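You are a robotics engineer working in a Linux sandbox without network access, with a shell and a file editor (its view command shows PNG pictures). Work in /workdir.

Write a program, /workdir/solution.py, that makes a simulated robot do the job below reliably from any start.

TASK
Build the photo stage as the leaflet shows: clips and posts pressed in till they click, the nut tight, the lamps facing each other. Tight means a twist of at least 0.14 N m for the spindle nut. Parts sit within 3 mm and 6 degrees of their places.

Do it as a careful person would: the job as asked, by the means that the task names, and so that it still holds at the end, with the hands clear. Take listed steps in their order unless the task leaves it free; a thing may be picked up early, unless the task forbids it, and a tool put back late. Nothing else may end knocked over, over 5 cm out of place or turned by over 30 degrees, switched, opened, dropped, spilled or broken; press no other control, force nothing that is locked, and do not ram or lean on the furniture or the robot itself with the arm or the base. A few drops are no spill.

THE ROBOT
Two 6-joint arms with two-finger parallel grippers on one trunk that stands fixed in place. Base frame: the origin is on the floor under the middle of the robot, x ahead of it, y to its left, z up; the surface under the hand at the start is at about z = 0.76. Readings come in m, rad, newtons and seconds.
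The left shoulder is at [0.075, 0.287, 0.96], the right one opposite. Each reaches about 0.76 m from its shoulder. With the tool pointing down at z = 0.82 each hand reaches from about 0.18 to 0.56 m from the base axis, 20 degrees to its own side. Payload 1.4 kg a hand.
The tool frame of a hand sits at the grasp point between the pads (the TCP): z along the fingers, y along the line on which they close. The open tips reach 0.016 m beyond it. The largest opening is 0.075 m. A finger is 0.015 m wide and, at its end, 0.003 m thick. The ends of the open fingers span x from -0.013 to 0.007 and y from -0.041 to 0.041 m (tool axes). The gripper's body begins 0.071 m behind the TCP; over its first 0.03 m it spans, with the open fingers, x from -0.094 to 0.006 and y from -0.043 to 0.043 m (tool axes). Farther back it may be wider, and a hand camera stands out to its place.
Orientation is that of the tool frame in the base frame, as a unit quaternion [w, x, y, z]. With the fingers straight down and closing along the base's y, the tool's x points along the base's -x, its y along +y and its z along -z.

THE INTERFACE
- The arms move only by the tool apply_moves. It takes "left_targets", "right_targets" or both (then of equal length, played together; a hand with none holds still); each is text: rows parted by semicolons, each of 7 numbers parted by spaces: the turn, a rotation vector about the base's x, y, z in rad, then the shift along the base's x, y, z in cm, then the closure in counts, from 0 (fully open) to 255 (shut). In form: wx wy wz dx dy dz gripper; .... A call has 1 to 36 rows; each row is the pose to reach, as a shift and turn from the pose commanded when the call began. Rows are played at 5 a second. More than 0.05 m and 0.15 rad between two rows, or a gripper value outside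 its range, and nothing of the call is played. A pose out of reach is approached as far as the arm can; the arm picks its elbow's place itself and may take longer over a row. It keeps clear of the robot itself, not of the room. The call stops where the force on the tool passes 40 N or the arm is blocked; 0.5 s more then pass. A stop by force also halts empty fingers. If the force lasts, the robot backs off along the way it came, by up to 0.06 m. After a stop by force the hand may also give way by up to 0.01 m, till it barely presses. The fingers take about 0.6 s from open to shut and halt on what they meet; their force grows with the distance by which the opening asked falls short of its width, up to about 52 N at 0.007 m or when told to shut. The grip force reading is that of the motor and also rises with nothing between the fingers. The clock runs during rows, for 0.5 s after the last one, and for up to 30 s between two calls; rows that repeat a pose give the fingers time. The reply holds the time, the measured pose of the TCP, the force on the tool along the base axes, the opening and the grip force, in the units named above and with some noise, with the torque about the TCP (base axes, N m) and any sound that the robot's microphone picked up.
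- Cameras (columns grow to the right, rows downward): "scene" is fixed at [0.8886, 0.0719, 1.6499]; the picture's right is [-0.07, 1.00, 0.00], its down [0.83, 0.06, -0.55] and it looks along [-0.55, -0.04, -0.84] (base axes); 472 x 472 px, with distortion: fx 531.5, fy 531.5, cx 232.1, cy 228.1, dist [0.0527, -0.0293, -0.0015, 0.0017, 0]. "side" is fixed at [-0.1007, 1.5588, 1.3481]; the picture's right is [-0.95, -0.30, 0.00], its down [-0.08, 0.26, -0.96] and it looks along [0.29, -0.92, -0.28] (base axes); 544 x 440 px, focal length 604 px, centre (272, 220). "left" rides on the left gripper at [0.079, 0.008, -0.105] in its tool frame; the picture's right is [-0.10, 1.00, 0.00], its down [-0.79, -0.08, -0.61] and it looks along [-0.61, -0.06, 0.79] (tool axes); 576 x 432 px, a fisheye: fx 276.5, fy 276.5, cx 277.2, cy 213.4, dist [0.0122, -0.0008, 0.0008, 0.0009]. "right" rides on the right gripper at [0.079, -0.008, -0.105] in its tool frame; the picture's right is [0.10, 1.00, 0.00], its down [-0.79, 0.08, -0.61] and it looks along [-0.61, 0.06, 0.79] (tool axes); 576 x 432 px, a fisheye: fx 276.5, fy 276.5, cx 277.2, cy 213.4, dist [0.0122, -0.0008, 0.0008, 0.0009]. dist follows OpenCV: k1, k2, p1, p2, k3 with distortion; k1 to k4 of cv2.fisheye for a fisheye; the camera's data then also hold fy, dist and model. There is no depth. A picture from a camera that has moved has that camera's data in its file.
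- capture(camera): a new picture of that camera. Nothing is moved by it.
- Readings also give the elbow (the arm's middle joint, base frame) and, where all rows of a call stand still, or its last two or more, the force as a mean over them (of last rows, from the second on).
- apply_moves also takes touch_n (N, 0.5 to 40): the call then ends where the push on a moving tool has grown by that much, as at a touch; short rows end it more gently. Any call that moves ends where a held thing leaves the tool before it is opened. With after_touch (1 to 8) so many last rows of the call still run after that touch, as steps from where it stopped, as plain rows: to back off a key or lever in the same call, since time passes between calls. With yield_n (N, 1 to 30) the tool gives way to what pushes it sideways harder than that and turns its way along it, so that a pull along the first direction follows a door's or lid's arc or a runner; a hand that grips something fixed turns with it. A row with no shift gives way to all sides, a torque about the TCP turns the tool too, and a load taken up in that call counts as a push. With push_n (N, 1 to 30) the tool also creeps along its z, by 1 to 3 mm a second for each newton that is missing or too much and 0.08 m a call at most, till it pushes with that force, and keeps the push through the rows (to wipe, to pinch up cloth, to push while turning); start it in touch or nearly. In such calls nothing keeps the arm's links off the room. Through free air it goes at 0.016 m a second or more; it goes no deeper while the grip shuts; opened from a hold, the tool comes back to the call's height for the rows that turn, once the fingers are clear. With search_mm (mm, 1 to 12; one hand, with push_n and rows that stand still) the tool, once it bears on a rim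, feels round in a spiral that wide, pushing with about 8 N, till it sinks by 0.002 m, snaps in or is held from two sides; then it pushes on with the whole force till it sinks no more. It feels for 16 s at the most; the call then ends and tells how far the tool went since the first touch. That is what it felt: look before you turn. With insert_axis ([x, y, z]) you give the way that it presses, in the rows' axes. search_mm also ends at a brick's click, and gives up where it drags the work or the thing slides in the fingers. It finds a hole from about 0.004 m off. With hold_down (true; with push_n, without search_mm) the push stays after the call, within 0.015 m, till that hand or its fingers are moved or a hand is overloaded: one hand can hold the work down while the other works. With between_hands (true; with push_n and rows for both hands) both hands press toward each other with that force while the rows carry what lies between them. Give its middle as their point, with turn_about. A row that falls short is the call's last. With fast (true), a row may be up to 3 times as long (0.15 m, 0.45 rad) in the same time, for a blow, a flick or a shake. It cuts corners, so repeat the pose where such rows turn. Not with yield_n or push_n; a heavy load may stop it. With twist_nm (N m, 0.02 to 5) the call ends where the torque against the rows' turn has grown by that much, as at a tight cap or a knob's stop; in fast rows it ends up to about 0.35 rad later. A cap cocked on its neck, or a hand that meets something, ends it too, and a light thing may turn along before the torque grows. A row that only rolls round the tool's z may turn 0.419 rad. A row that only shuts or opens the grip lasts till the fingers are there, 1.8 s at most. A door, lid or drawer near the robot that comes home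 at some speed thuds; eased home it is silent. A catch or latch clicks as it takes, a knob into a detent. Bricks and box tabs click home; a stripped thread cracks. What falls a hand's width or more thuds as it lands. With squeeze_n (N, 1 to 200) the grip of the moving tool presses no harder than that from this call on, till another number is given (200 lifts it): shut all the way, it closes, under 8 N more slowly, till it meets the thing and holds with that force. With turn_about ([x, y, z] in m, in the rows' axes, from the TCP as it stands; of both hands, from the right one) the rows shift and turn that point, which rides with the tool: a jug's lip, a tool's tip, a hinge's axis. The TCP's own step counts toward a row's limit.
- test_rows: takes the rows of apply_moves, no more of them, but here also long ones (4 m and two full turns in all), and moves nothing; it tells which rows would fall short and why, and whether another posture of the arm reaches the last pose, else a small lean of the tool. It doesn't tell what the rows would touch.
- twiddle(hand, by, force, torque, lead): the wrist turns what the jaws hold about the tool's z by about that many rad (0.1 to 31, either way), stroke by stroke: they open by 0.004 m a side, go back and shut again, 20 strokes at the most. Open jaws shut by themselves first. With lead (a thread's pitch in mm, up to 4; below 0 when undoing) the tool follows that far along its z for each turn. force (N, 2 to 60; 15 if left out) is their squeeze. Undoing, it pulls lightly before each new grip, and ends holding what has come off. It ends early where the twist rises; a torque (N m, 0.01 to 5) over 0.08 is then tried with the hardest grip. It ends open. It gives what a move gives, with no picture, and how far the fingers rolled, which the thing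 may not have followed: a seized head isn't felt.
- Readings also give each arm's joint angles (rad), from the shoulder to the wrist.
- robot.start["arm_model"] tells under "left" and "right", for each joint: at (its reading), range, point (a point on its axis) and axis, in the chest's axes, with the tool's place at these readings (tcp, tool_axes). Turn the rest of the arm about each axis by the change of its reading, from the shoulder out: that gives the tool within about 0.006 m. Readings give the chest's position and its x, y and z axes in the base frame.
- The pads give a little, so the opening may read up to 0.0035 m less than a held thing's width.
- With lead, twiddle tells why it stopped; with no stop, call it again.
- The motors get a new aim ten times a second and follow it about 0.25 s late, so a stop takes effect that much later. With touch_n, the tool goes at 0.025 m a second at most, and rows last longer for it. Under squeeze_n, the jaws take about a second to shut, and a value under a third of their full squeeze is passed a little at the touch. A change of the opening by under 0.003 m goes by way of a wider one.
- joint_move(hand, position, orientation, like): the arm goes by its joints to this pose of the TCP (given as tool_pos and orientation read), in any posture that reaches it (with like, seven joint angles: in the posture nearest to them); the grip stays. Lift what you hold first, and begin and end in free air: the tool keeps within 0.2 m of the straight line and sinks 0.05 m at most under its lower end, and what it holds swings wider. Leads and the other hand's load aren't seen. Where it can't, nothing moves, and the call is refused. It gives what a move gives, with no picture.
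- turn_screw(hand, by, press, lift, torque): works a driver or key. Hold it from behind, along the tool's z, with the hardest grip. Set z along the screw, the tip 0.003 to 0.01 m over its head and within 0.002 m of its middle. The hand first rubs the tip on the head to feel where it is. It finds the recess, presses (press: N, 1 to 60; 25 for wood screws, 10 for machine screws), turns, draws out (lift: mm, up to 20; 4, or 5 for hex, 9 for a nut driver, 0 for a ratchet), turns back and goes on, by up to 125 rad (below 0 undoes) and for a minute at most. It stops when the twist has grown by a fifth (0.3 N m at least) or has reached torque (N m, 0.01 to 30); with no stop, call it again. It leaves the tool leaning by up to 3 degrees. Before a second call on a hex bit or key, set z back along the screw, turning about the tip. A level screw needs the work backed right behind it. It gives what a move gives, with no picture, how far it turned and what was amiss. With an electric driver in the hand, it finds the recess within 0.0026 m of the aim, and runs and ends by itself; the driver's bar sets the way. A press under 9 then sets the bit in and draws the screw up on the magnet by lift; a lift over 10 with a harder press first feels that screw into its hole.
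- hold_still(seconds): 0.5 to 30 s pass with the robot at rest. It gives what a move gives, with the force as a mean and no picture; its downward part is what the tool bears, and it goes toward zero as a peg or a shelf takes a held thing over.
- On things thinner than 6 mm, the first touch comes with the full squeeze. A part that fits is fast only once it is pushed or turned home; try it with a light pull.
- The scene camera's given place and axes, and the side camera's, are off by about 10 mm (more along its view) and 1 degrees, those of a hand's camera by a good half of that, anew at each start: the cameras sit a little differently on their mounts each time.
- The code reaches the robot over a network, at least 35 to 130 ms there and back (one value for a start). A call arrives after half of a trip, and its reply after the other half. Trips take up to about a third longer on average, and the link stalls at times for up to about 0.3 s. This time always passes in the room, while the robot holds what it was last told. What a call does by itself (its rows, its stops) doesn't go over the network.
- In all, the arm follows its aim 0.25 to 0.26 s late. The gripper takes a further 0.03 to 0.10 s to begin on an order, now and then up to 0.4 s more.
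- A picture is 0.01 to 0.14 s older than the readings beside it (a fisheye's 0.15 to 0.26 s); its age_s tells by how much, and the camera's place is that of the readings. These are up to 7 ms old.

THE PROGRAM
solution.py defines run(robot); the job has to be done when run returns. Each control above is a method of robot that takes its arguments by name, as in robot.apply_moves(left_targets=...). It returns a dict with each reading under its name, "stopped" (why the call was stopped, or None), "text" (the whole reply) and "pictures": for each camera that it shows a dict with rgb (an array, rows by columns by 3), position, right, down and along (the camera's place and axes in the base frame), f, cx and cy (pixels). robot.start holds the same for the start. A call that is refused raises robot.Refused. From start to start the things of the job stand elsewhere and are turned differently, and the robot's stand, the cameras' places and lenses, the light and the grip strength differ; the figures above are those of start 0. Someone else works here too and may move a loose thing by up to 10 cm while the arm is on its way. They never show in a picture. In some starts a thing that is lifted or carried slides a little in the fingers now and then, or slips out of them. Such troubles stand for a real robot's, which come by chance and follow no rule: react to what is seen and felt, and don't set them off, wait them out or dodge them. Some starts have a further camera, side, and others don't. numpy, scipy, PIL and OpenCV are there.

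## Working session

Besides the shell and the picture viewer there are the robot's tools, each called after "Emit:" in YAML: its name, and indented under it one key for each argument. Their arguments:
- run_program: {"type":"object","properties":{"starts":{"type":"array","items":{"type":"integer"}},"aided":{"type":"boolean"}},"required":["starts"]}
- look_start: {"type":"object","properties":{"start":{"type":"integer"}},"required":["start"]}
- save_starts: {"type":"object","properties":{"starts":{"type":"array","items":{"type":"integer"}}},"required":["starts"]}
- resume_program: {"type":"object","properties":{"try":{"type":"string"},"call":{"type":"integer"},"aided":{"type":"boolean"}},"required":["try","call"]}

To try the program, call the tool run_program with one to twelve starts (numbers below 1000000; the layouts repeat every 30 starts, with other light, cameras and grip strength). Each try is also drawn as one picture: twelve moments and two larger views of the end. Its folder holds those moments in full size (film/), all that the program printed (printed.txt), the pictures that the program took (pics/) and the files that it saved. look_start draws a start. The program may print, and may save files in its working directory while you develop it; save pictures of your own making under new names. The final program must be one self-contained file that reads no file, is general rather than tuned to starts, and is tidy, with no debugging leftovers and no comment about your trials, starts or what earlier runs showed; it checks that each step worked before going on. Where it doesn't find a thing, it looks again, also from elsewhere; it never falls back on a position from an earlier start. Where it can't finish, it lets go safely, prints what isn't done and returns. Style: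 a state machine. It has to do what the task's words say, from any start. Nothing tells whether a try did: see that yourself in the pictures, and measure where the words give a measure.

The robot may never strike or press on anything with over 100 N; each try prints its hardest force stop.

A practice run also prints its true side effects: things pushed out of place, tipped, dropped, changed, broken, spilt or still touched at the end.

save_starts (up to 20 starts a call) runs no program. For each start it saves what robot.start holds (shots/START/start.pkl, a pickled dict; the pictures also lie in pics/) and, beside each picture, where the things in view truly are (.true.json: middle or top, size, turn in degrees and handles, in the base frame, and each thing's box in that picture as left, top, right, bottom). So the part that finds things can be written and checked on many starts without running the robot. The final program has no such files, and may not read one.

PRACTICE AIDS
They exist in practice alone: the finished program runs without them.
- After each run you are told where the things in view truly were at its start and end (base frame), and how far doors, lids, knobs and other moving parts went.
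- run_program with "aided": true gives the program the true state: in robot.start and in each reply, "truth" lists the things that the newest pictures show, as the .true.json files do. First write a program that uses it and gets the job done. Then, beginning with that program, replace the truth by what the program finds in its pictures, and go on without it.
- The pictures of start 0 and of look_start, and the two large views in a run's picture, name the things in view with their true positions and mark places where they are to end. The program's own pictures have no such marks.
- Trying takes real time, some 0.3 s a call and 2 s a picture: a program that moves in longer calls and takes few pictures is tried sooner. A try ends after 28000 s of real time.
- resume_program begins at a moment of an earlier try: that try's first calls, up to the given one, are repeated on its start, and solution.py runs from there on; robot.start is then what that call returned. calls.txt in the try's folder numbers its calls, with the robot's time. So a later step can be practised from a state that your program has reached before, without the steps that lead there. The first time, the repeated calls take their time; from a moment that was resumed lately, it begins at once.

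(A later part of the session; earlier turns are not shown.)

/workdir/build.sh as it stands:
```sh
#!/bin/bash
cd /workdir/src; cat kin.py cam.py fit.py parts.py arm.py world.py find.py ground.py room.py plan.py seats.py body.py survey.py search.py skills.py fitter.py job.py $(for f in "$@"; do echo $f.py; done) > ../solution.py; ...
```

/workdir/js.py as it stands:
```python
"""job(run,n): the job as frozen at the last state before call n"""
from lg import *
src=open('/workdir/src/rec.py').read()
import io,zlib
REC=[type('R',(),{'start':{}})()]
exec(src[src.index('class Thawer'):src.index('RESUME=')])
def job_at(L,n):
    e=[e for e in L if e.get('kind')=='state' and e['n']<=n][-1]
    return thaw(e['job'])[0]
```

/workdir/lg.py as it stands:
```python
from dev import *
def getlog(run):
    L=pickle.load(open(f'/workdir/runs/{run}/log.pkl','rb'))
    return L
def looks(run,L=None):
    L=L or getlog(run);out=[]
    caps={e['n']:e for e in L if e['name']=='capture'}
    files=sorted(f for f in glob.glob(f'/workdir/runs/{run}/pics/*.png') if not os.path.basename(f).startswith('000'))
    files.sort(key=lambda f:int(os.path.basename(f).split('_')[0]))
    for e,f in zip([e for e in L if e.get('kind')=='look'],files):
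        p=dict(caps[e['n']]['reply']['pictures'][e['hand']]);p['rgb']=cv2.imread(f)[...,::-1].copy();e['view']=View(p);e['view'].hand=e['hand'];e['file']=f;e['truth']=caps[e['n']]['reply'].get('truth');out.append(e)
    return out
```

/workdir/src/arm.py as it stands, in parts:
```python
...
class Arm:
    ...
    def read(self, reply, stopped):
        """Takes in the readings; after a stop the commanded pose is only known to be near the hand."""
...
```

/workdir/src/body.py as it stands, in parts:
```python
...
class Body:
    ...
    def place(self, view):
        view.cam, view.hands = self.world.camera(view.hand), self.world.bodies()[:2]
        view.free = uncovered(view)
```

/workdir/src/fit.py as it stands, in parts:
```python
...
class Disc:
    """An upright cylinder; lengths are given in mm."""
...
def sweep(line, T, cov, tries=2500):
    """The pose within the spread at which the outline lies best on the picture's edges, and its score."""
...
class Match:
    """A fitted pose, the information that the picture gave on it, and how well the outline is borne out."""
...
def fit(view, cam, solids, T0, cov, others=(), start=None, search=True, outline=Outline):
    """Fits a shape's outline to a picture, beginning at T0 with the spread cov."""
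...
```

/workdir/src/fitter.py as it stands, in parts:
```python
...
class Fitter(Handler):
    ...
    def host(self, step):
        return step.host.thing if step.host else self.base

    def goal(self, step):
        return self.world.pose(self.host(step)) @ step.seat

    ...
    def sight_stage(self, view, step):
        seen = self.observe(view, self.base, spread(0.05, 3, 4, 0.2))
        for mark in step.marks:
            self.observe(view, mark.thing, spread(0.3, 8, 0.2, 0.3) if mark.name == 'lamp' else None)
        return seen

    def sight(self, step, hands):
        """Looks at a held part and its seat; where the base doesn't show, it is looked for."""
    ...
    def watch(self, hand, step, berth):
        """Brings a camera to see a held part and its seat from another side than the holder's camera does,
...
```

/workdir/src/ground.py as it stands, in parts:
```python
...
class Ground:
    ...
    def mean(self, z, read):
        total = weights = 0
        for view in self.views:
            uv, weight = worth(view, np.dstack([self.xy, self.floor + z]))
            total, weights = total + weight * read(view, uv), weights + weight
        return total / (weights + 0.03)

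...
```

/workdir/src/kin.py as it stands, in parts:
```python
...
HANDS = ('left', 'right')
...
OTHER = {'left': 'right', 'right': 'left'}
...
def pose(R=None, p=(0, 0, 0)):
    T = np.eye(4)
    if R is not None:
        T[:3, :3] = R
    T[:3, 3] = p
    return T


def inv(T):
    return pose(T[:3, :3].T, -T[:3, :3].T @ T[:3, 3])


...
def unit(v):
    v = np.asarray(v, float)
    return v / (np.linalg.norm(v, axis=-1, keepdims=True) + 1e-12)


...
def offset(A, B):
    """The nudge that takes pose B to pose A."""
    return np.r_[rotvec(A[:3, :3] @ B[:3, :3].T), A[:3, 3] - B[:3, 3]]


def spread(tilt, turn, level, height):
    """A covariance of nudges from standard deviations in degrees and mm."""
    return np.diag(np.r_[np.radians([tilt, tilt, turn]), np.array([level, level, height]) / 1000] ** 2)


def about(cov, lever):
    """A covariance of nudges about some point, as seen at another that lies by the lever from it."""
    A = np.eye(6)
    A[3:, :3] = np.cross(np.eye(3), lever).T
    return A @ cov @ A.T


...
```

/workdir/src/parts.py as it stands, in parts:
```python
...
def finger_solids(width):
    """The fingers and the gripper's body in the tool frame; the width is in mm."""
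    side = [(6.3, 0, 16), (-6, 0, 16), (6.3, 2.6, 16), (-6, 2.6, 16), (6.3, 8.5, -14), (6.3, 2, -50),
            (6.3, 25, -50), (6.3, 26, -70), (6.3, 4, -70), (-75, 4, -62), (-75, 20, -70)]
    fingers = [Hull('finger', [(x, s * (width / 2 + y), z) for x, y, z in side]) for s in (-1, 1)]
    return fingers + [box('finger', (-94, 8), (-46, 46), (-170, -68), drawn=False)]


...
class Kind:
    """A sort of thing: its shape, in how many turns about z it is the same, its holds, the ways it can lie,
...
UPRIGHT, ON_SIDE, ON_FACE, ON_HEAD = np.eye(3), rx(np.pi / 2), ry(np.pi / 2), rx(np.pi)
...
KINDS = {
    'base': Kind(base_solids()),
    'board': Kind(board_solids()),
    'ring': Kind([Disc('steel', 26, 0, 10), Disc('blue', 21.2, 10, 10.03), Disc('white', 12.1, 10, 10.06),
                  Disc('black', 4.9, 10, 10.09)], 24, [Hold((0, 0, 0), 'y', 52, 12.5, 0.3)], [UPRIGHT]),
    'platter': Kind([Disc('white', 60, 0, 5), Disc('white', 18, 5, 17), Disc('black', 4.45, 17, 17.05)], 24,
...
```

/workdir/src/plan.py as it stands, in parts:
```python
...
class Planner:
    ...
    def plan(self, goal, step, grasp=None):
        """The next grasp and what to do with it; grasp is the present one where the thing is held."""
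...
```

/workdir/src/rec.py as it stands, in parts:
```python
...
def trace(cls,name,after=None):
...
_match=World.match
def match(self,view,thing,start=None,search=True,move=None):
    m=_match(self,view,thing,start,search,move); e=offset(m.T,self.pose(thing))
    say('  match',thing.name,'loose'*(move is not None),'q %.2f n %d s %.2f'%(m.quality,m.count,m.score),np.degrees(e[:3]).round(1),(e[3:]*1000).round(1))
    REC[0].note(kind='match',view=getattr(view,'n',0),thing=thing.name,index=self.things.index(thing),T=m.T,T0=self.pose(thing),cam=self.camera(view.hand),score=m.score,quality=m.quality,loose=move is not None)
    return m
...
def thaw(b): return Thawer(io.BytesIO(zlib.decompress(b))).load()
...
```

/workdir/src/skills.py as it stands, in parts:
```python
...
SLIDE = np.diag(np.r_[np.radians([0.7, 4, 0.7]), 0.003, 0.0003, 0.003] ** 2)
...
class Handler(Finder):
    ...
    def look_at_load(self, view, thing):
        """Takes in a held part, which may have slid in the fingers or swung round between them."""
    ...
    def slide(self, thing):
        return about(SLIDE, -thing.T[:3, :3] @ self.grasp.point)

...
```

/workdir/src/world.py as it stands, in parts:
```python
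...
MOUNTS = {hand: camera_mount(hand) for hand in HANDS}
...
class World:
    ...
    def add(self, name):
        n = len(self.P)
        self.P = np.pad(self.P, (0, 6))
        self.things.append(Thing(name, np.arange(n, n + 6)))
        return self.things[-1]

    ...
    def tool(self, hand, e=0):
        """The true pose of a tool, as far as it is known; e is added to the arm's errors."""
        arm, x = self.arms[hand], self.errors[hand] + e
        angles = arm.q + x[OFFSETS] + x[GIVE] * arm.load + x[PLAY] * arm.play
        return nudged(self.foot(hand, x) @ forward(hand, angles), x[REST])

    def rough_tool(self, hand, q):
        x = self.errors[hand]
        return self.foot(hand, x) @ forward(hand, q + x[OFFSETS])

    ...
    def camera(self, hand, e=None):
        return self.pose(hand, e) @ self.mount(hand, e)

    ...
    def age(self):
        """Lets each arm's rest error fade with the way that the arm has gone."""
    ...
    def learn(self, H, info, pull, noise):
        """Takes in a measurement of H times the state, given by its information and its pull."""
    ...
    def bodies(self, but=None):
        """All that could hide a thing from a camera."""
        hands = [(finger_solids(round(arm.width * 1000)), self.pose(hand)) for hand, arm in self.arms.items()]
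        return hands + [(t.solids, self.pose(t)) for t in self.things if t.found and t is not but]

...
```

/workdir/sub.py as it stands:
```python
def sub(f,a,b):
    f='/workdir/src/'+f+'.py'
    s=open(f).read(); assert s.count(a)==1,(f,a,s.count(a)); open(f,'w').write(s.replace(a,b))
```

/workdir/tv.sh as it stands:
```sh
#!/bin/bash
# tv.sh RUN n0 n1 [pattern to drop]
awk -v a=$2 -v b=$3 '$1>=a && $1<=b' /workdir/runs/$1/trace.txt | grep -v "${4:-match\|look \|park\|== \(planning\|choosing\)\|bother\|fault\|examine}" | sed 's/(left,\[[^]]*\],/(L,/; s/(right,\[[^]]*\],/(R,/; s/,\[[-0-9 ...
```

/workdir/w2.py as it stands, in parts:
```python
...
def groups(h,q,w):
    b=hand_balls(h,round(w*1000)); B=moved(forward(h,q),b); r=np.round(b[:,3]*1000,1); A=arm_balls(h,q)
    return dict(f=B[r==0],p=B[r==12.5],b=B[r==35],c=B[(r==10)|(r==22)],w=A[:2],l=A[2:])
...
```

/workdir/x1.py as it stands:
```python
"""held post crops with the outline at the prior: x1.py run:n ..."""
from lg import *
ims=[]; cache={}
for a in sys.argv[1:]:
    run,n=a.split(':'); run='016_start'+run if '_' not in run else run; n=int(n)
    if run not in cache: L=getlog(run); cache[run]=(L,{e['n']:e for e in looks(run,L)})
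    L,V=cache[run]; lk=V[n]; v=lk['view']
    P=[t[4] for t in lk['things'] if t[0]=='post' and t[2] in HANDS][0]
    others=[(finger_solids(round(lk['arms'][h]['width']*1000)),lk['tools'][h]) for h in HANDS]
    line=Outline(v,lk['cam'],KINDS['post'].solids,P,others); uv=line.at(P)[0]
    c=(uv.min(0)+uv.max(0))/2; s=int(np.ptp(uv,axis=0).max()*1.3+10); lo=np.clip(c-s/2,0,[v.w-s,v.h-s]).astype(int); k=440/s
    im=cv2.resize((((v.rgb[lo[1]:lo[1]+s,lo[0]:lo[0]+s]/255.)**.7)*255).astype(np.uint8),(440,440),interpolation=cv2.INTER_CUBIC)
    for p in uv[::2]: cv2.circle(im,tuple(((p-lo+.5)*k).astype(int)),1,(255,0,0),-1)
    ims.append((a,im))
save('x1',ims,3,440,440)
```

View /workdir/v/x1.png

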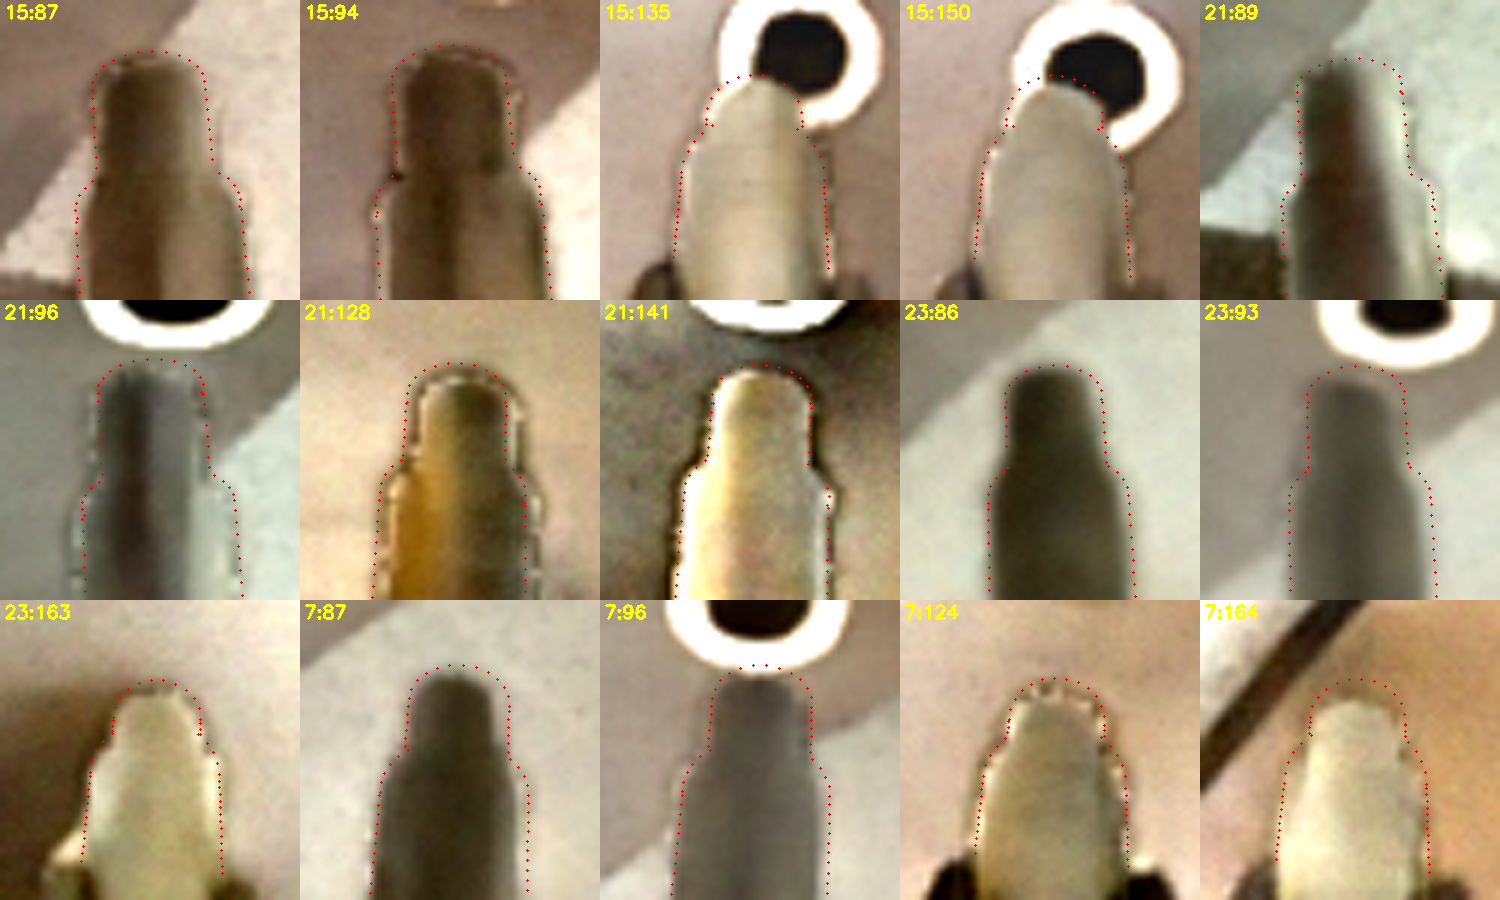

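```bash
cd /workdir; cat > x4.py <<'EOF'
from lg import *
np.set_printoptions(precision=2,suppress=True,linewidth=220)
obs=[]
for s in (15,21,23,7):
    run='016_start%d'%s; L=getlog(run); first={}
    for lk in looks(run,L):
        H=[(i,t) for i,t in enumerate(lk['things']) if t[0]=='post' and t[2] in HANDS]
        if not H: continue
        i,t=H[0]; first.setdefault(i,t[3]); P=lk['tools'][t[2]]@first[i]; v=lk['view']
        if lk['hand']!=t[2]: continue
        others=[(finger_solids(round(lk['arms'][h]['width']*1000)),lk['tools'][h]) for h in HANDS]+[(KINDS[x[0]].solids,x[4]) for j,x in enumerate(lk['things']) if j<2]
        A=np.kron(np.eye(2),lk['tools'][t[2]][:3,:3])
        obs.append((v,lk['cam'],P,others,A@about(SLIDE,-first[i][:3,:3]@np.array([0,0,.05]))@A.T))
def make(p):
    rb,rp,rt,c,cr,zs,zt,top=p
    return [Disc('steel',rb,zs,zt),Disc('steel',rp,c,zs),Disc('steel',rt,zt,top)]+([Disc('steel',rp-cr,0,c)] if c else [])
def ev(p,k=0.05,show=False):
    S=make(p); out=[]
    for v,cam,P,others,C in obs:
        m=fit(v,cam,S,P,C*.05+spread(.3,.3,.4,2),others)
        if k>.05: m=fit(v,cam,S,P,C*k+spread(.3,.3,.4,.4),others,m.T,False)
        e=offset(m.T,P); ray=unit(P[:3,3]-cam[:3,3]); n=unit(np.cross(ray,P[:3,2]))
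        out.append([m.score,m.quality,57.3*e[:3]@n,1000*e[3:]@np.cross(n,P[:3,2]),1000*e[3:]@P[:3,2]])
    out=np.array(out)
    if show: print(p,'mean',out.mean(0),'sd',out.std(0))
    return out[:,0].mean()
p=np.array([7,5,3.9,0,0,13,73.3,85.]); ev(p,show=True); ev(p,1,True)
p=np.array([6.8,4.8,3.8,1.2,1.2,13,73.3,85.]); best=ev(p,show=True); ev(p,1,True)
for it in range(2):
    for a,st in enumerate((.15,.15,.15,.5,.5,.5,.5,.5)):
        for sg in (-1,1):
            q=p.copy(); q[a]+=sg*st; e=ev(q)
            if e>best+.001: best,p=e,q; break
    ev(p,show=True); ev(p,1,True)
EOF
time ./py x4.py
```

```text
[ 7.   5.   3.9  0.   0.  13.  73.3 85. ] mean [ 0.56  0.76  0.63 -1.04  0.32] sd [0.05 0.08 0.61 0.88 1.26]
[ 7.   5.   3.9  0.   0.  13.  73.3 85. ] mean [ 0.57  0.78  0.23 -1.23 -0.04] sd [0.04 0.06 1.29 1.55 1.2 ]
[ 6.8  4.8  3.8  1.2  1.2 13.  73.3 85. ] mean [ 0.56  0.77  0.38 -0.47  0.51] sd [0.05 0.06 0.62 0.86 1.15]
[ 6.8  4.8  3.8  1.2  1.2 13.  73.3 85. ] mean [ 0.57  0.78  0.34 -0.69  0.49] sd [0.04 0.05 1.21 1.3  1.39]
[ 6.8   4.95  3.95  1.2   0.7  13.   73.3  84.5 ] mean [ 0.57  0.79  0.42 -0.68  0.69] sd [0.05 0.05 0.55 0.91 1.02]
[ 6.8   4.95  3.95  1.2   0.7  13.   73.3  84.5 ] mean [ 0.58  0.8   0.26 -0.98  0.44] sd [0.04 0.05 0.84 1.42 1.04]
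[ 6.8   4.95  3.95  1.2   0.7  13.5  73.3  84.5 ] mean [ 0.58  0.79  0.45 -0.69  0.72] sd [0.04 0.05 0.52 0.84 1.03]
[ 6.8   4.95  3.95  1.2   0.7  13.5  73.3  84.5 ] mean [ 0.58  0.8   0.29 -0.89  0.49] sd [0.04 0.04 0.86 1.35 1.  ]
real	0m24.922s
user	0m21.709s
sys	0m0.215s
```

```bash
cd /workdir; cat > ed.py <<'EOF'
from sub import sub
sub('parts',"Kind([Disc('steel', 7, 13, 73.3), Disc('steel', 5, 0, 13), Disc('steel', 3.9, 73.3, 85)], 24,",
"Kind([Disc('steel', *size) for size in ((6.8, 13.3, 73.3), (4.9, 1.3, 13.3), (3.8, 0, 1.3), (3.9, 73.3, 84.7))], 24,")
sub('fit','''start=None, search=True, outline=Outline):
    """Fits a shape's outline to a picture, beginning at T0 with the spread cov."""''','''start=None, search=1.0, outline=Outline):
    """Fits a shape's outline to a picture, beginning at T0 with the spread cov, of which a share is searched first."""''')
sub('fit',"T = sweep(line, T, cov)[0]","T = sweep(line, T, search * cov)[0]")
sub('world',"def match(self, view, thing, start=None, search=True, move=None):","def match(self, view, thing, start=None, move=None):")
sub('world',"""        match = fit(view, self.camera(view.hand), thing.solids, self.pose(thing), cov, self.bodies(thing),
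                    start, search)
""","""        searches = (0,) if start is not None else (1,) if move is not None or thing.name == 'base' else (1, 0.3, 0.06)
        match = max((fit(view, self.camera(view.hand), thing.solids, self.pose(thing), cov, self.bodies(thing), start, search)
                     for search in searches), key=lambda match: match.score)
""")
sub('world',"""        self.learn(match.H, match.info, match.pull, noise)
""","""        trust = thing.kind.trust if thing.parent == view.hand else 1.0
        self.learn(match.H, trust * match.info, trust * match.pull, noise)
""")
sub('parts','''    and marks that tell its faces apart."""

    def __init__(self, solids, turns=1, holds=(), rests=(), marks=()):
        self.solids, self.holds, self.round, self.marks = solids, holds, turns > 4, marks
''','''    marks that tell its faces apart, and how far its outline between the fingers is to be trusted."""

    def __init__(self, solids, turns=1, holds=(), rests=(), marks=(), trust=1.0):
        self.solids, self.holds, self.round, self.marks, self.trust = solids, holds, turns > 4, marks, trust
''')
sub('parts',"14, 14, cost=1.0)], [ON_FACE]),","14, 14, cost=1.0)], [ON_FACE], trust=0.25),")
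sub('survey',"world.match(view, base, guess.T, False)","world.match(view, base, guess.T)")
sub('skills',"""        best, swung = 1.2 * self.world.match(view, thing, move=4 * self.slide(thing)).score + 0.02, held
        for angle in np.radians([-45, -30, -15, 15, 30, 45]):
""","""        score = max(self.world.match(view, thing, move=move).score for move in (None, 4 * self.slide(thing)))
        best, swung = 1.2 * score + 0.02, held
        for angle in np.radians([-45, -30, -15, 15, 30, 45]):
""")
sub('rec',"""def match(self,view,thing,start=None,search=True,move=None):
    m=_match(self,view,thing,start,search,move)""","""def match(self,view,thing,start=None,move=None):
    m=_match(self,view,thing,start,move)""")
EOF
python ed.py; grep -n "search=\|search)\|, False)" src/find.py src/ground.py src/search.py src/survey.py; ./build.sh rec; W=170 ./tv.sh 016_start7 131 133 'park\|== \(planning\|choosing\)\|bother\|fault\|examine\|push\|dip\|way_to' | cut -c1-110; grep -h -B14 "RAISED.*swung" runs/015_start{6,20}/trace.txt | grep "match ring\|sight\|look" | cut -c1-110 | head -50
```

```text
src/ground.py:156:            guess.test(view, others, False)
src/survey.py:87:        for searching in (True, False):
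src/survey.py:102:                    self.sight_base(view, False)
131 272 look right pic 29
131 272 match post loose q 0.48 n 92 s 0.31 [ 1.7 -0.4 0.2] [-8.7 -5.5 -6.2]
131 272 match post loose q 0.48 n 14 s 0.28 [-2.3 4. 2.4] [ 2.7 1.7 -0.3]
131 272 match post loose q 0.47 n 25 s 0.27 [ 1.3 -1.1 2.9] [3.6 2.4 1.3]
131 272 match post loose q 0.70 n 66 s 0.48 [-0.9 0.6 -0.1] [4.3 2. 2.3]
131 272 match post loose q 0.65 n 91 s 0.47 [ 1.8 -1.8 -0.1] [-0.5 0.5 -2.9]
131 272 match post loose q 0.50 n 73 s 0.34 [ 3.3 -4.1 -0.4] [ 6. 4.7 -4.4]
131 272 match post loose q 0.46 n 57 s 0.32 [ 2.2 -5.1 3.4] [ 8.8 5.1 -1.7]
131 272 match post q 0.68 n 63 s 0.46 [ 2.2 -3.6 0.1] [8.6 5.4 5.9]
131 272 match post loose q 0.48 n 90 s 0.30 [-6.2 12. -0.4] [-19.7 -12.6 -7.9]
131 272 match base q 0.77 n 334 s 0.58 [0.1 0.2 0.1] [ 0.2 -0. 0.1]
131 272 match base loose q 0.77 n 335 s 0.58 [0.1 0.2 0.1] [0.2 0. 0. ]
133 273 look left pic 30
133 273 match post loose q 0.65 n 30 s 0.45 [-6.6 9.8 -0.1] [1.9 0.6 4.3]
133 273 match post loose q 0.28 n 18 s 0.24 [-5.9 9.3 0.1] [ 2. 0. -15.]
133 273 match post loose q 0.41 n 23 s 0.30 [-2.3 3.8 0. ] [ 5.9 3.1 -6.9]
133 273 match post loose q 0.37 n 25 s 0.27 [ 1.5 -2.3 -0. ] [-2.2 -1.4 2.6]
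133 273 match post loose q 0.82 n 40 s 0.55 [-2.6 4.1 -0.2] [-8.8 -7.2 -2.4]
133 273 match post loose q 0.51 n 29 s 0.40 [-0.6 1.4 -0. ] [-1.6 -0.4 -5.8]
133 273 match post loose q 0.64 n 34 s 0.41 [ 4.2 -6.2 -0. ] [ 7.3 4.4 -4.3]
133 273 match post q 0.41 n 22 s 0.28 [ 0.6 -1.1 0.1] [3.6 1.9 0.5]
133 273 match post loose q 0.66 n 31 s 0.45 [-6.6 9.7 -0.1] [1.9 0.5 4.2]
133 273 match base q 0.74 n 322 s 0.58 [-0.1 -0. -0.3] [-0.6 -1.2 1.2]
133 273 match base loose q 0.76 n 330 s 0.59 [-0.1 -0. -0.5] [-0.2 -1.6 1.1]
133 273 [129] sight (right post,(right,left)) -> None | [ 5.3 -8.5 0. ] mm [27.5 16.7 38.1]
102 239     look right pic 26
102 239       match ring loose q 0.53 n 40 s 0.41 [ 1.  -0.9 -0. ] [ 0.4 -0.1  3.5]
102 239       match ring loose q 0.47 n 33 s 0.35 [ 2.  -2.4  0.8] [-0.1  0.4 -4.1]
102 239       match ring loose q 0.67 n 42 s 0.52 [-0.4  0.9 -0.7] [ 0.8  0.9 -1. ]
102 239       match ring loose q 0.60 n 30 s 0.51 [ 1.8 -1.4 -0.2] [-0. -0. -1.]
102 239       match ring loose q 0.35 n 54 s 0.26 [-0.6  0.9  0.2] [-1.2 -0.7 -5.6]
102 239       match ring loose q 0.36 n 52 s 0.25 [ 0.8 -0.8  0.1] [ 0.7 -0.4 -1.8]
102 239       match ring loose q 0.29 n 43 s 0.21 [ 2.  -2.   0.6] [ 1.1 -0.1  0.8]
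102 239       match ring  q 0.67 n 42 s 0.52 [-0.4  1.1 -0.6] [ 0.9  1.2 -1. ]
102 239       match ring loose q 0.67 n 29 s 0.53 [ 12.5 -13.    0.1] [ 0.7  0.4 -1.2]
102 239   [98] sight (bearing ring,(left,right)) RAISED Trouble('the bearing ring has swung round in the finge
108 254     look left pic 27
108 254       match ring loose q 0.47 n 151 s 0.33 [ 6.7 -6.9  1.2] [-1.1 -1.1 -0.6]
108 254       match ring loose q 0.36 n 123 s 0.27 [ 2.1 -2.4  0.6] [-1.7 -1.5 -0.5]
108 254       match ring loose q 0.38 n 136 s 0.27 [ 1.  -1.7  0.6] [-1.2 -1.5  2. ]
108 254       match ring loose q 0.46 n 159 s 0.32 [-2.9  3.8 -0.6] [-1.7 -0.9 -1.2]
108 254       match ring loose q 0.50 n 159 s 0.33 [ 0.6 -0.4 -0.5] [-1.3 -1.6  0.7]
108 254       match ring loose q 0.62 n 212 s 0.42 [ 2.1 -2.2 -0.1] [-1.6 -1.4  1. ]
108 254       match ring loose q 0.45 n 165 s 0.33 [-3.9  4.3  0.3] [-1.  -0.5 -0.5]
108 254       match ring  q 0.62 n 213 s 0.42 [ 2.1 -2.2 -0.1] [-1.6 -1.4  1. ]
108 254       match ring loose q 0.62 n 214 s 0.42 [ 2.1 -2.3  0. ] [-1.6 -1.4  1. ]
108 254   [106] sight (bearing ring,(left)) RAISED Trouble('the bearing ring has swung round in the fingers')
122 301     look right pic 32
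122 301       match ring loose q 0.70 n 40 s 0.55 [-17.6  10.1  -0.3] [2.1 1.4 1.9]
122 301       match ring loose q 0.56 n 40 s 0.39 [ 5.7 -3.1 -0.9] [ 3.4 -0.   4.2]
122 301       match ring loose q 0.82 n 60 s 0.59 [ 3.8 -1.6 -0.8] [-0.  -0.5  0.1]
122 301       match ring loose q 0.74 n 53 s 0.57 [-7.1  3.3  0.7] [-0.4 -1.   1.6]
122 301       match ring loose q 0.48 n 81 s 0.33 [-0.9  0.2 -0.2] [ 1.2 -0.2  7.3]
122 301       match ring loose q 0.37 n 62 s 0.26 [-2.4  1.4  0.2] [ 0.9 -0.3  0.4]
122 301       match ring loose q 0.40 n 63 s 0.25 [ 0.8 -0.5  0. ] [0.8 2.1 6.2]
122 301       match ring  q 0.59 n 98 s 0.42 [ 0.2 -0.1  0. ] [0.2 0.8 2.2]
122 301       match ring loose q 0.68 n 41 s 0.54 [-18.1  10.2  -0.2] [1.7 0.9 1.8]
122 301   [118] sight (bearing ring,(left,right)) RAISED Trouble('the bearing ring has swung round in the fing
128 316     look left pic 33
128 316       match ring loose q 0.41 n 140 s 0.29 [-6.6 -1.3 -0.3] [ 0.6  5.5 -4.2]
128 316       match ring loose q 0.41 n 137 s 0.29 [-10.6  -0.4   1.5] [-0.2  6.   1.4]
128 316       match ring loose q 0.38 n 121 s 0.27 [0.4 0.5 0.9] [ 0.   6.9 -0.3]
128 316       match ring loose q 0.40 n 112 s 0.29 [4.2 0.7 0.4] [ 0.5  7.6 -5.9]
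128 316       match ring loose q 0.77 n 261 s 0.51 [-6.4 -0.5 -0.3] [ 0.2  2.8 -1.7]
128 316       match ring loose q 0.77 n 260 s 0.51 [8.2 0.9 0.7] [ 0.2  3.8 -2. ]
128 316       match ring loose q 0.56 n 191 s 0.38 [13.8  0.5  4.2] [ 0.6  2.2 -1.5]
128 316       match ring  q 0.55 n 189 s 0.37 [ 0.5  0.1 -0. ] [ 0.1  1.5 -1. ]
128 316       match ring loose q 0.78 n 265 s 0.52 [8.3 0.7 0.5] [ 0.1  3.8 -2. ]
128 316   [126] sight (bearing ring,(left)) RAISED Trouble('the bearing ring has swung round in the fingers')
```

```bash
cd /workdir; cat > ed.py <<'EOF'
from sub import sub
sub('fit',"""        self.pull = np.zeros(6)
""","""        self.pull = np.zeros(6)

    def merit(self):
        return self.score * self.count ** 0.25

    def beats(self, other, factor, margin):
        \"\"\"Whether it scores clearly more than another, and not just because less of its outline is in sight.\"\"\"
        return self.score > factor * other.score + margin and self.count > 0.9 * other.count
""")
sub('world',"key=lambda match: match.score)","key=Match.merit)")
sub('search',"other.score > 1.1 * match.score + 0.04:","other.beats(match, 1.1, 0.04):")
sub('skills',"""        score = max(self.world.match(view, thing, move=move).score for move in (None, 4 * self.slide(thing)))
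        best, swung = 1.2 * score + 0.02, held
""","""        plain = max((self.world.match(view, thing, move=move) for move in (None, 4 * self.slide(thing))), key=Match.merit)
        best, swung = plain, held
""")
sub('skills',"""match.count > 40 and match.score > best:
                best, swung = match.score, thing.T
""","""match.count > 40 and match.beats(plain, 1.2, 0.02) and match.merit() > best.merit():
                best, swung = match, thing.T
""")
EOF
python ed.py; ./build.sh rec; cat > x5.py <<'EOF'
"""replay the first looks of each seating with the present code"""
from js import *
np.set_printoptions(precision=1,suppress=True,linewidth=220)
for run in sys.argv[1:]:
    L=getlog(run); V=looks(run,L); S=[e for e in L if e.get('kind')=='state']; seen=set()
    for a,b in zip(S,S[1:]):
        if a['state']!='seating' or a['step'] in seen: continue
        seen.add(a['step']); job=thaw(a['job'])[0]; w=job.world; st=job.step; th=st.thing; T0=th.T.copy(); out=[]
        for lk in [lk for lk in V if a['n']<lk['n']<=b['n']][:3]:
            for h in HANDS: w.arms[h].__dict__.update(lk['arms'][h])
            w.age(); v=lk['view']; job.place(v); ok=job.look_at_load(v,th); job.sight_stage(v,st)
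            e=offset(th.T,T0); out.append('%s%d %s %s'%(lk['hand'][0],ok,np.degrees(e[:2]),e[3:]*1000))
        print(run,a['step'],' | '.join(out))
EOF
time ./py x5.py 016_start{15,21,23,7}
```

```text
016_start15 left post l1 [ 0.2 -0.7] [-0.5 -0.2  0.2] | l1 [-0.  -1.1] [-1.1  0.1  0.6] | r1 [-0.1  0.9] [-0.4  0.2  0.3]
016_start15 right post r1 [0.1 0. ] [-0.4 -0.1 -0.6] | r1 [0.2 0.1] [-0.4 -0.2 -0.8] | l1 [0.1 0.5] [ 0.8 -0.2 -2.1]
016_start21 left post l1 [-0.2 -0.1] [-1.   0.2 -0.7] | l1 [-0.4 -0.3] [-1.2  0.5 -0.7] | r1 [-0.4  0.6] [-0.   0.5 -1.1]
016_start21 right post r1 [0.7 1.2] [ 2.2 -1.   0.7] | r1 [ 0.1 -0.1] [ 1.1 -0.2  1. ] | l1 [  0.9 -10.5] [-3.4 -0.5  0.7]
016_start23 left post l1 [-0.1  0. ] [-2.2  0.1 -0.4] | l1 [0.2 0.3] [-2.7 -0.3  0.1] | r1 [0.1 0.7] [-2.1 -0.2 -1.1]
016_start23 right post r1 [ 0.2 -1.4] [-1.6 -0.6  0.4]
016_start7 left post r1 [ 0.2 -0.1] [-1.  -0.2 -0.7] | r1 [-0.1 -0.4] [-1.7 -0.  -0.6] | l1 [-0.  -0.4] [-1.1 -0.  -1.5]
016_start7 right post r1 [-0.1  0.5] [-0.3  0.  -1.4] | r1 [-0.2  0.3] [-0.6  0.2 -1.4] | l1 [-0.2  0.5] [-1.4  0.1 -1.9]
real	0m11.232s
user	0m10.716s
sys	0m0.277s
```

```bash
cd /workdir; cat u7.py | head -20; ./py u7.py '015'; n=$(grep -m1 "== seating backdrop" runs/015_start7/trace.txt | cut -d' ' -f1); W=130 ./tv.sh 015_start7 $n 9999 'park\|== \(planning\|choosing\)\|bother\|push\|way_to\|match base\|match clip\|match lamp\|match orange\|match blue\|match plinth\|examine\|mistaken' | awk '/match backdrop loose/{last=$0; next} {print}' | tail -60
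```

```text
from lg import *
for run in sorted(os.path.basename(p) for p in glob.glob('runs/'+sys.argv[1]+'_*')):
    L=getlog(run); last={}
    for e in L:
        for t in (e.get('reply') or {}).get('truth') or []: last[t['name']]=t
    b,c=last['stage base'],last['green backdrop']; R=rz(np.radians(b['yaw']+90))
    lk=[e for e in L if e.get('kind')=='look'][-1]; B=lk['things'][0][4]; C=[t for t in lk['things'] if t[0]=='backdrop'][0][4]
    print(run[4:],'true',((np.array(c['centre'])-b['centre'])@R*1000).round(1),'tilt',c['tilt'],'yaw',c['yaw']-b['yaw'],'est',(apply(inv(B)@C,[0,0,.06])*1000).round(1),'foot',((inv(B)@C)[:3,3]*1000).round(1))
start10 true [67. -1. 59.] tilt 0 yaw 0.0 est [65.7 -0.  65.8] foot [65.7 -0.   5.8]
start13 true [67. -1. 59.] tilt 0 yaw 0.0 est [65.7 -0.7 66.3] foot [66.4 -0.4  6.3]
start15 true [66.  0. 59.] tilt 0 yaw 0.0 est [65.3  0.6 65. ] foot [65.7  0.8  5. ]
start19 true [66.  0. 59.] tilt 0 yaw 0.0 est [65.4 -0.2 64.5] foot [65.8  0.5  4.5]
start20 true [66. -1. 59.] tilt 0 yaw 0.0 est [64.9  0.2 65.8] foot [66.4  0.1  5.8]
start23 true [66.  0. 59.] tilt 0 yaw 0.0 est [65.7  0.  65.8] foot [65.7  0.   5.8]
start27 true [66.  0. 59.] tilt 0 yaw 0.0 est [65.4 -0.2 65. ] foot [66.   0.3  5. ]
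start28 true [66.  0. 59.] tilt 0 yaw 0.0 est [65.8 -1.  65.7] foot [65.8 -0.8  5.7]
start6 true [66.  0. 59.] tilt 0 yaw 0.0 est [65.5 -0.2 65. ] foot [66.2 -0.3  5. ]
start7 true [69.  0. 59.] tilt 2 yaw 0.0 est [68.   0.1 66.2] foot [66.1  0.3  6.2]
949 1903 [949] plan ([ 0.499 -0.0051 0.794 ],backdrop,Grasp) -> Plan(Opt(left 0.00 w3 z[ 0.6921 0.0071 -0.7218] at [0.4308 0.2924 
949 1903 == seating backdrop 
954 1917 look left pic 110
954 1917 match backdrop q 0.87 n 163 s 1.16 [-0.2 0. 0.4] [ 0.4 -2.1 0.4]
954 1917 [952] sight (backdrop,(left)) -> None | [-0.8 -1.4 0.7] mm [ 5.7 0.8 60.3]
956 1929 [955] watch (right,backdrop) -> True 
967 1944 [956] aim_at (backdrop,(0,0),0.001) -> 0.001215 | [-1.3 -1.2 0.1] mm [ 2.5 -1.2 31.9]
969 1945 look left pic 111
969 1945 match backdrop q 0.90 n 168 s 1.18 [0.2 0. 0.1] [ 0. -0.4 -0.5]
971 1947 look right pic 112
971 1947 match backdrop q 0.88 n 233 s 1.44 [ 0.2 -0.3 -0.5] [1.4 3.4 0.5]
971 1947 [967] sight (backdrop,(left,right)) -> None | [-0.7 -1.4 -0. ] mm [ 3. 1.5 32.5]
986 1970 [971] aim_at (backdrop,(0,0),0.0004) -> 0.0004208 | [-1.9 -1.7 -0. ] mm [ 5.7 -2.7 39.4]
987 1973 [986] dip (left,0.02721) -> True | [-0.8 0.7 0. ] mm [ 0.2 0.3 15.3] 
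987 1973 [986] land (backdrop,(0,0)) -> None | [-0.8 0.7 0. ] mm [ 0.2 0.3 15.3]
988 1976 [987] enter (backdrop) -> True | [0. 0.9 0.2] mm [-0.6 4.1 4.9]
990 1980 [988] slide_home (backdrop) -> True | [-0.1 0.7 0.3] mm [0.7 4.7 0.2]
993 1981 look left pic 113
993 1981 match backdrop q 0.80 n 142 s 1.12 [-0.1 0.4 0.3] [-0.7 -1.1 -0.3]
995 1983 look right pic 114
995 1983 match backdrop q 0.81 n 187 s 1.20 [ 0.2 -0.2 -0.5] [ 1.7 1.2 -1. ]
995 1983 [991] sight (backdrop,(left,right)) -> None | [0.1 0.8 0.3] mm [0.1 4.1 0.5]
998 1989 [995] reach (L,0.0008) -> 0.000411 | [ 0.1 -0.2 0.2] mm [ 0.5 -0.1 0.8] strain [ 0. 0.01 -0.54 0.01 0. 0. ]
1001 1991 look left pic 115
1001 1991 match backdrop q 0.86 n 157 s 1.22 [-0.4 0.1 0.3] [-0.2 -1.4 -0.2]
1003 1993 look right pic 116
1003 1993 match backdrop q 0.96 n 162 s 1.34 [ 0.3 -0.3 -0.4] [ 2.1 1.7 -0.5]
1003 1993 [999] sight (backdrop,(left,right)) -> None | [ 0. -0.2 0.2] mm [ 0.5 -0.3 1.7]
1004 1995 [1003] dip (left,0.002674) -> True | [ 0.1 -0.1 0.4] mm [0.5 1. 0.6] 
1004 1995 [990] centre (backdrop,(left,right)) -> None 
1004 1995 [949] insert (backdrop) -> None | [ 0.1 -0.1 0.4] mm [0.5 1. 0.6]
1007 2000 == verifying backdrop 
1009 2001 look left pic 117
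1009 2001 match backdrop q 0.93 n 191 s 1.05 [-0.2 1.8 0.2] [ 0.3 -0. -0.4]
1009 2001 [1009] fault (backdrop) -> None 
1009 2001 [1009] fault (backdrop) -> None 
1009 2001 == finishing backdrop 
1009 2001 == checking None 
1013 2013 look right pic 118
1013 2013 match platter q 0.91 n 97 s 0.82 [-0.3 0.3 -0. ] [-0.2 0.7 -0.2]
1013 2013 match post q 0.00 n 0 s 0.00 [0. 0. 0.] [0. 0. 0.]
1013 2013 match post q 0.00 n 0 s 0.00 [0. 0. 0.] [0. 0. 0.]
1013 2013 match backdrop q 0.82 n 150 s 1.21 [ 0.3 -0.2 -0.4] [1. 0.7 0. ]
1017 2030 look left pic 119
1017 2030 match platter q 0.93 n 119 s 0.85 [ 0.2 0.5 -0. ] [-0.3 -0.8 -0.8]
1017 2030 match post q 0.00 n 0 s 0.00 [0. 0. 0.] [0. 0. 0.]
1017 2030 match post q 0.00 n 0 s 0.00 [0. 0. 0.] [0. 0. 0.]
1017 2030 match backdrop q 0.80 n 158 s 1.18 [-0.1 -0.1 0. ] [-0.1 -1.1 0.1]
1017 2030 [1017] fault (plinth) -> None 
1017 2030 [1017] fault (left lamp) -> None 
1017 2030 [1017] fault (right lamp) -> None 
1017 2030 [1017] fault (orange filter) -> None 
1017 2030 [1017] fault (blue filter) -> None 
1017 2030 [1017] fault (backdrop) -> None 
1017 2030 == checking None 
1017 2030 == leaving None 
```

```bash
cd /workdir; cat > x6.py <<'EOF'
from js import *
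_m=World.match
def match(self,view,thing,start=None,move=None):
    m=_m(self,view,thing,start,move); e=offset(m.T,self.pose(thing))
    if thing.name!='base': print('  match',view.hand,thing.name,'loose'*(move is not None),'q %.2f n %d s %.2f'%(m.quality,m.count,m.score),np.degrees(e[:3]).round(1),(e[3:]*1000).round(1))
    return m
World.match=match
exec(open('x5.py').read().replace('from js import *',''))
EOF
./py x6.py 016_start21 | tail -12; ./py x1.py 21:143 23:136 23:165 15:137 7:98 21:98
```

```text
  match right post loose q 0.74 n 118 s 0.56 [0.7 0.5 0. ] [-1.8 -1.   3.2]
  match left post  q 0.57 n 41 s 0.34 [ 0.1 -0.  -0. ] [-0.9 -0.3 -0.3]
  match left post loose q 0.71 n 46 s 0.46 [ 7.9 -6.1 -0.6] [2.1 3.5 2.1]
  match left post loose q 0.46 n 46 s 0.31 [-3.5  2.6 -0.2] [-5.3 -4.2 -4.9]
  match left post loose q 0.51 n 39 s 0.33 [-3.5  2.6  0.7] [-3.3 -4.7  0.6]
  match left post loose q 0.47 n 26 s 0.33 [ 1.9 -1.5 -0.2] [1.3 0.7 2. ]
  match left post loose q 0.49 n 44 s 0.29 [ 6.1 -3.8 -0.1] [ 3.1  7.5 -7.7]
  match left post loose q 0.55 n 50 s 0.34 [ 0.4  0.9 -1. ] [-5.2 -0.8 -0.3]
  match left post loose q 0.47 n 35 s 0.30 [ 0.4 -0.2  1.1] [-4.7 -3.7  6.1]
  match left post  q 0.57 n 39 s 0.34 [ 0.2 -0.1 -0. ] [-0.8 -0.6 -0.4]
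  match left post loose q 0.71 n 44 s 0.45 [ 8.  -6.  -0.7] [2.3 4.  2.3]
016_start21 right post r1 [0.7 1.2] [ 2.2 -1.   0.7] | r1 [ 0.1 -0.1] [ 1.1 -0.2  1. ] | l1 [  0.9 -10.5] [-3.4 -0.5  0.7]
```

View /workdir/v/x1.png

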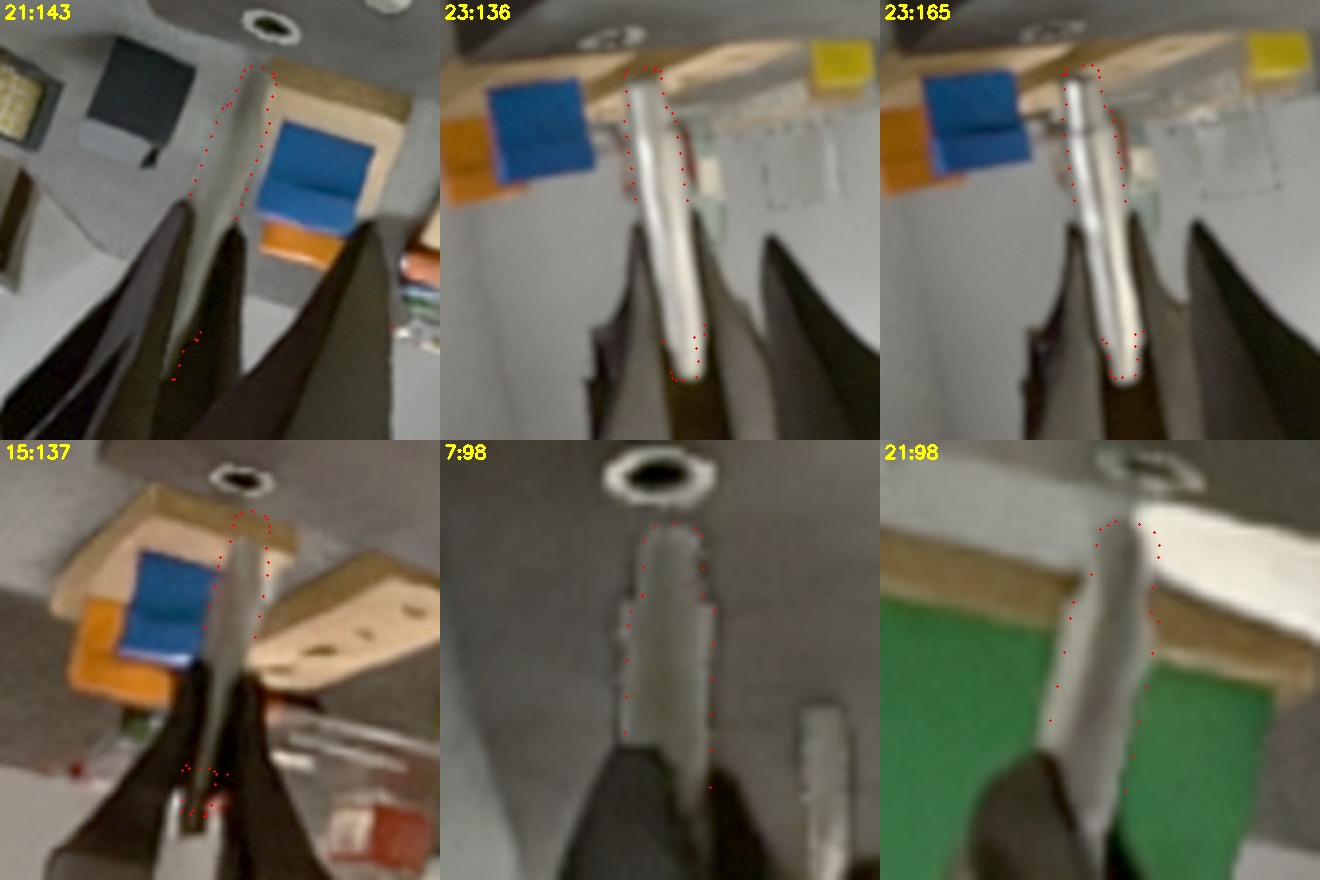

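```bash
cd /workdir; cat > ed.py <<'EOF'
from sub import sub
sub('fit',"self.count > 0.9 * other.count","self.count > other.count + 8")
sub('fitter',"""                views.append((6 * far + abs(way @ own) + way[2] + 0.1 * np.abs(q - self.arms[hand].q).sum(), q, T, eye))
""","""                cost = 6 * far + abs(way @ own) + way[2] - 2 * (1 - thing.kind.trust) * abs(way @ home[:3, 1])
                views.append((cost + 0.1 * np.abs(q - self.arms[hand].q).sum(), q, T, eye))
""")
sub('fitter',"aside > (0.0021 if step.rightings < 3 else 0.0029) else None","aside > min(0.0015 + 0.0003 * step.rightings, 0.0029) else None")
EOF
python ed.py; ./build.sh rec; ./py x5.py 016_start{15,21,23,7}; cat > x7.py <<'EOF'
"""how often the count rule would have refused a jump that was taken"""
import re,glob,collections
C=collections.Counter()
for f in sorted(glob.glob('runs/015_*/trace.txt')):
    L=open(f).read().split('\n'); st=''
    for a,b in zip(L,L[1:]):
        if '==' in a: st=a.split()[3]
        m=re.search(r'match (\w+)  q ([\d.]+) n (\d+) s ([-\d.]+)',a); k=re.search(r'match (\w+) loose q ([\d.]+) n (\d+) s ([-\d.]+)(.*)',b)
        if m and k and m[1]==k[1] and float(k[4])>1.1*float(m[4])+.04 and float(k[2])>=.5 and int(k[3])>=20:
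            ok=int(k[3])>int(m[3])+8; C[m[1],ok]+=1
            if not ok: print(f[9:16],a.split()[0],st,m.groups(),k.groups()[1:])
print(C)
EOF
python x7.py | cut -c1-200; cat > x8.py <<'EOF'
"""the watcher's choice at each seating"""
from js import *
for run in sys.argv[1:]:
    L=getlog(run); S=[e for e in L if e.get('kind')=='state']; seen=set(); out=[]
    for a,b in zip(S,S[1:]):
        if a['state']!='seating' or a['step'] in seen: continue
        lks=[e for e in L if e.get('kind')=='look' and a['n']<e['n']<=b['n']]
        if len(lks)<3: continue
        seen.add(a['step']); job=thaw(a['job'])[0]; w=job.world; st=job.step; h=st.thing.parent; o=OTHER[h]
        st.turned=inv(w.pose(job.host(st)))@job.plan.then.pose
        w.arms[h].__dict__.update(lks[1]['arms'][h]); w.arms[o].__dict__.update(lks[0]['arms'][o]); got=[]
        job.travel=lambda hand,q,*a,**k: got.append(q); job.park=lambda h:None
        ok=job.watch(o,st,0.015); p=job.goal(st)[:3,3]
        d=lambda eye:'%.0f/%.1f'%(100*np.linalg.norm(eye-p),abs(unit(eye-p)@w.tool(h)[:3,1]))
        out.append('%s %s>%s'%(st.name[:4],d(lks[2]['cam'][:3,3]),d((w.rough_tool(o,got[0])@MOUNTS[o])[:3,3]) if ok else 'NONE'))
    print(run[9:],'  '.join(out),flush=True)
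EOF
time ./py x8.py 015_start{23,20,6,7,13,28}
```

```text
016_start15 left post l1 [ 0.2 -0.7] [-0.5 -0.2  0.2] | l1 [-0.  -1.1] [-1.1  0.1  0.6] | r1 [-0.1  0.9] [-0.4  0.2  0.3]
016_start15 right post r1 [0.1 0. ] [-0.4 -0.1 -0.6] | r1 [0.2 0.1] [-0.4 -0.2 -0.8] | l1 [0.1 0.5] [ 0.8 -0.2 -2.1]
016_start21 left post l1 [-0.2 -0.1] [-1.   0.2 -0.7] | l1 [-0.4 -0.3] [-1.2  0.5 -0.7] | r1 [-0.4  0.6] [-0.   0.5 -1.1]
016_start21 right post r1 [0.7 1.2] [ 2.2 -1.   0.7] | r1 [ 0.1 -0.1] [ 1.1 -0.2  1. ] | l1 [ 0.1 -0.3] [ 1.7 -0.2  0.5]
016_start23 left post l1 [-0.1  0. ] [-2.2  0.1 -0.4] | l1 [0.2 0.3] [-2.7 -0.3  0.1] | r1 [0.1 0.7] [-2.1 -0.2 -1.1]
016_start23 right post r1 [ 0.2 -1.4] [-1.6 -0.6  0.4]
016_start7 left post r1 [ 0.2 -0.1] [-1.  -0.2 -0.7] | r1 [-0.1 -0.4] [-1.7 -0.  -0.6] | l1 [-0.  -0.4] [-1.1 -0.  -1.5]
016_start7 right post r1 [-0.1  0.5] [-0.3  0.  -1.4] | r1 [-0.2  0.3] [-0.6  0.2 -1.4] | l1 [-0.2  0.5] [-1.4  0.1 -1.9]
start10 80 taking ('ring', '0.74', '24', '0.63') ('1.00', '24', '0.84', ' [-1.   0.   1.9] [-1.2  1.3  0.4]')
start20 122 seating ('ring', '0.59', '98', '0.42') ('0.68', '41', '0.54', ' [-18.1  10.2  -0.2] [1.7 0.9 1.8]')
Counter({('base', True): 3, ('ring', False): 2, ('ring', True): 1, ('post', True): 1})
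23 ring 26/1.0>24/0.9  plat 28/0.4>29/0.0  nut 26/0.9>25/0.9  plin 29/0.6>28/0.9  clip 26/0.2>28/0.1  clip 31/0.7>30/0.7  post 39/0.3>38/0.3  post 31/0.3>36/0.8  lamp 23/0.2>28/0.0  oran 25/0.7>22/0.5  back 29/0.8>28/0.8
20 ring 32/0.1>38/0.1  plat 24/0.9>28/0.9  nut 25/0.7>25/0.7  plin 32/0.2>32/0.2  clip 27/0.3>26/0.4  clip 24/0.3>26/0.6  post 34/0.2>39/0.4  post 34/0.0>40/0.4  lamp 28/0.4>28/0.4  lamp 30/0.2>35/0.4  oran 23/0.9>23/0.9  blue 26/0.9>24/0.9  back 30/0.4>35/0.0
6 ring 32/0.4>32/0.7  plat 22/0.9>22/0.9  nut 26/0.9>26/1.0  plin 29/0.7>33/0.5  clip 26/0.8>25/0.9  clip 29/0.9>30/0.9  post 38/0.2>38/0.2  post 27/0.4>31/0.3  lamp 28/0.1>33/0.0  lamp 26/0.0>29/0.7  oran 25/0.9>26/0.9  blue 24/0.8>29/0.9  back 29/0.6>28/0.5
7 ring 25/0.1>26/0.1  plat 29/0.3>32/0.6  nut 25/0.9>25/0.9  plin 29/0.1>28/0.1  clip 31/0.9>30/0.8  clip 28/0.1>27/0.1  post 27/0.9>31/0.8  post 33/0.6>33/0.6  lamp 28/0.0>28/0.0  lamp 30/0.2>29/0.2  oran 25/0.9>30/0.9  blue 26/0.9>28/0.9  back 30/0.8>30/0.8
13 ring 28/0.8>28/0.8  plat 27/0.7>26/0.6  nut 28/0.2>27/0.2  plin 25/1.0>25/0.9  clip 28/0.8>33/1.0  clip 27/1.0>29/0.8  post 27/0.9>32/0.9  post 25/0.9>25/0.9  lamp 31/0.6>30/0.3  lamp 27/0.6>31/0.0  oran 26/0.9>26/0.9  blue 31/0.9>32/0.9  back 31/0.4>30/0.4
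28 ring 25/0.6>24/0.6  plat 25/0.9>24/0.9  nut 25/0.8>25/1.0  plin 28/0.8>27/0.8  clip 26/0.3>26/0.2  clip 29/0.7>28/0.7  post 29/0.8>32/0.8  post 30/0.9>29/0.9  lamp 31/0.4>30/0.4  lamp 27/0.0>28/0.0  oran 26/0.9>25/0.9  blue 25/0.9>27/0.9  back 28/0.1>30/0.0
real	0m29.585s
user	0m28.292s
sys	0m0.153s
```

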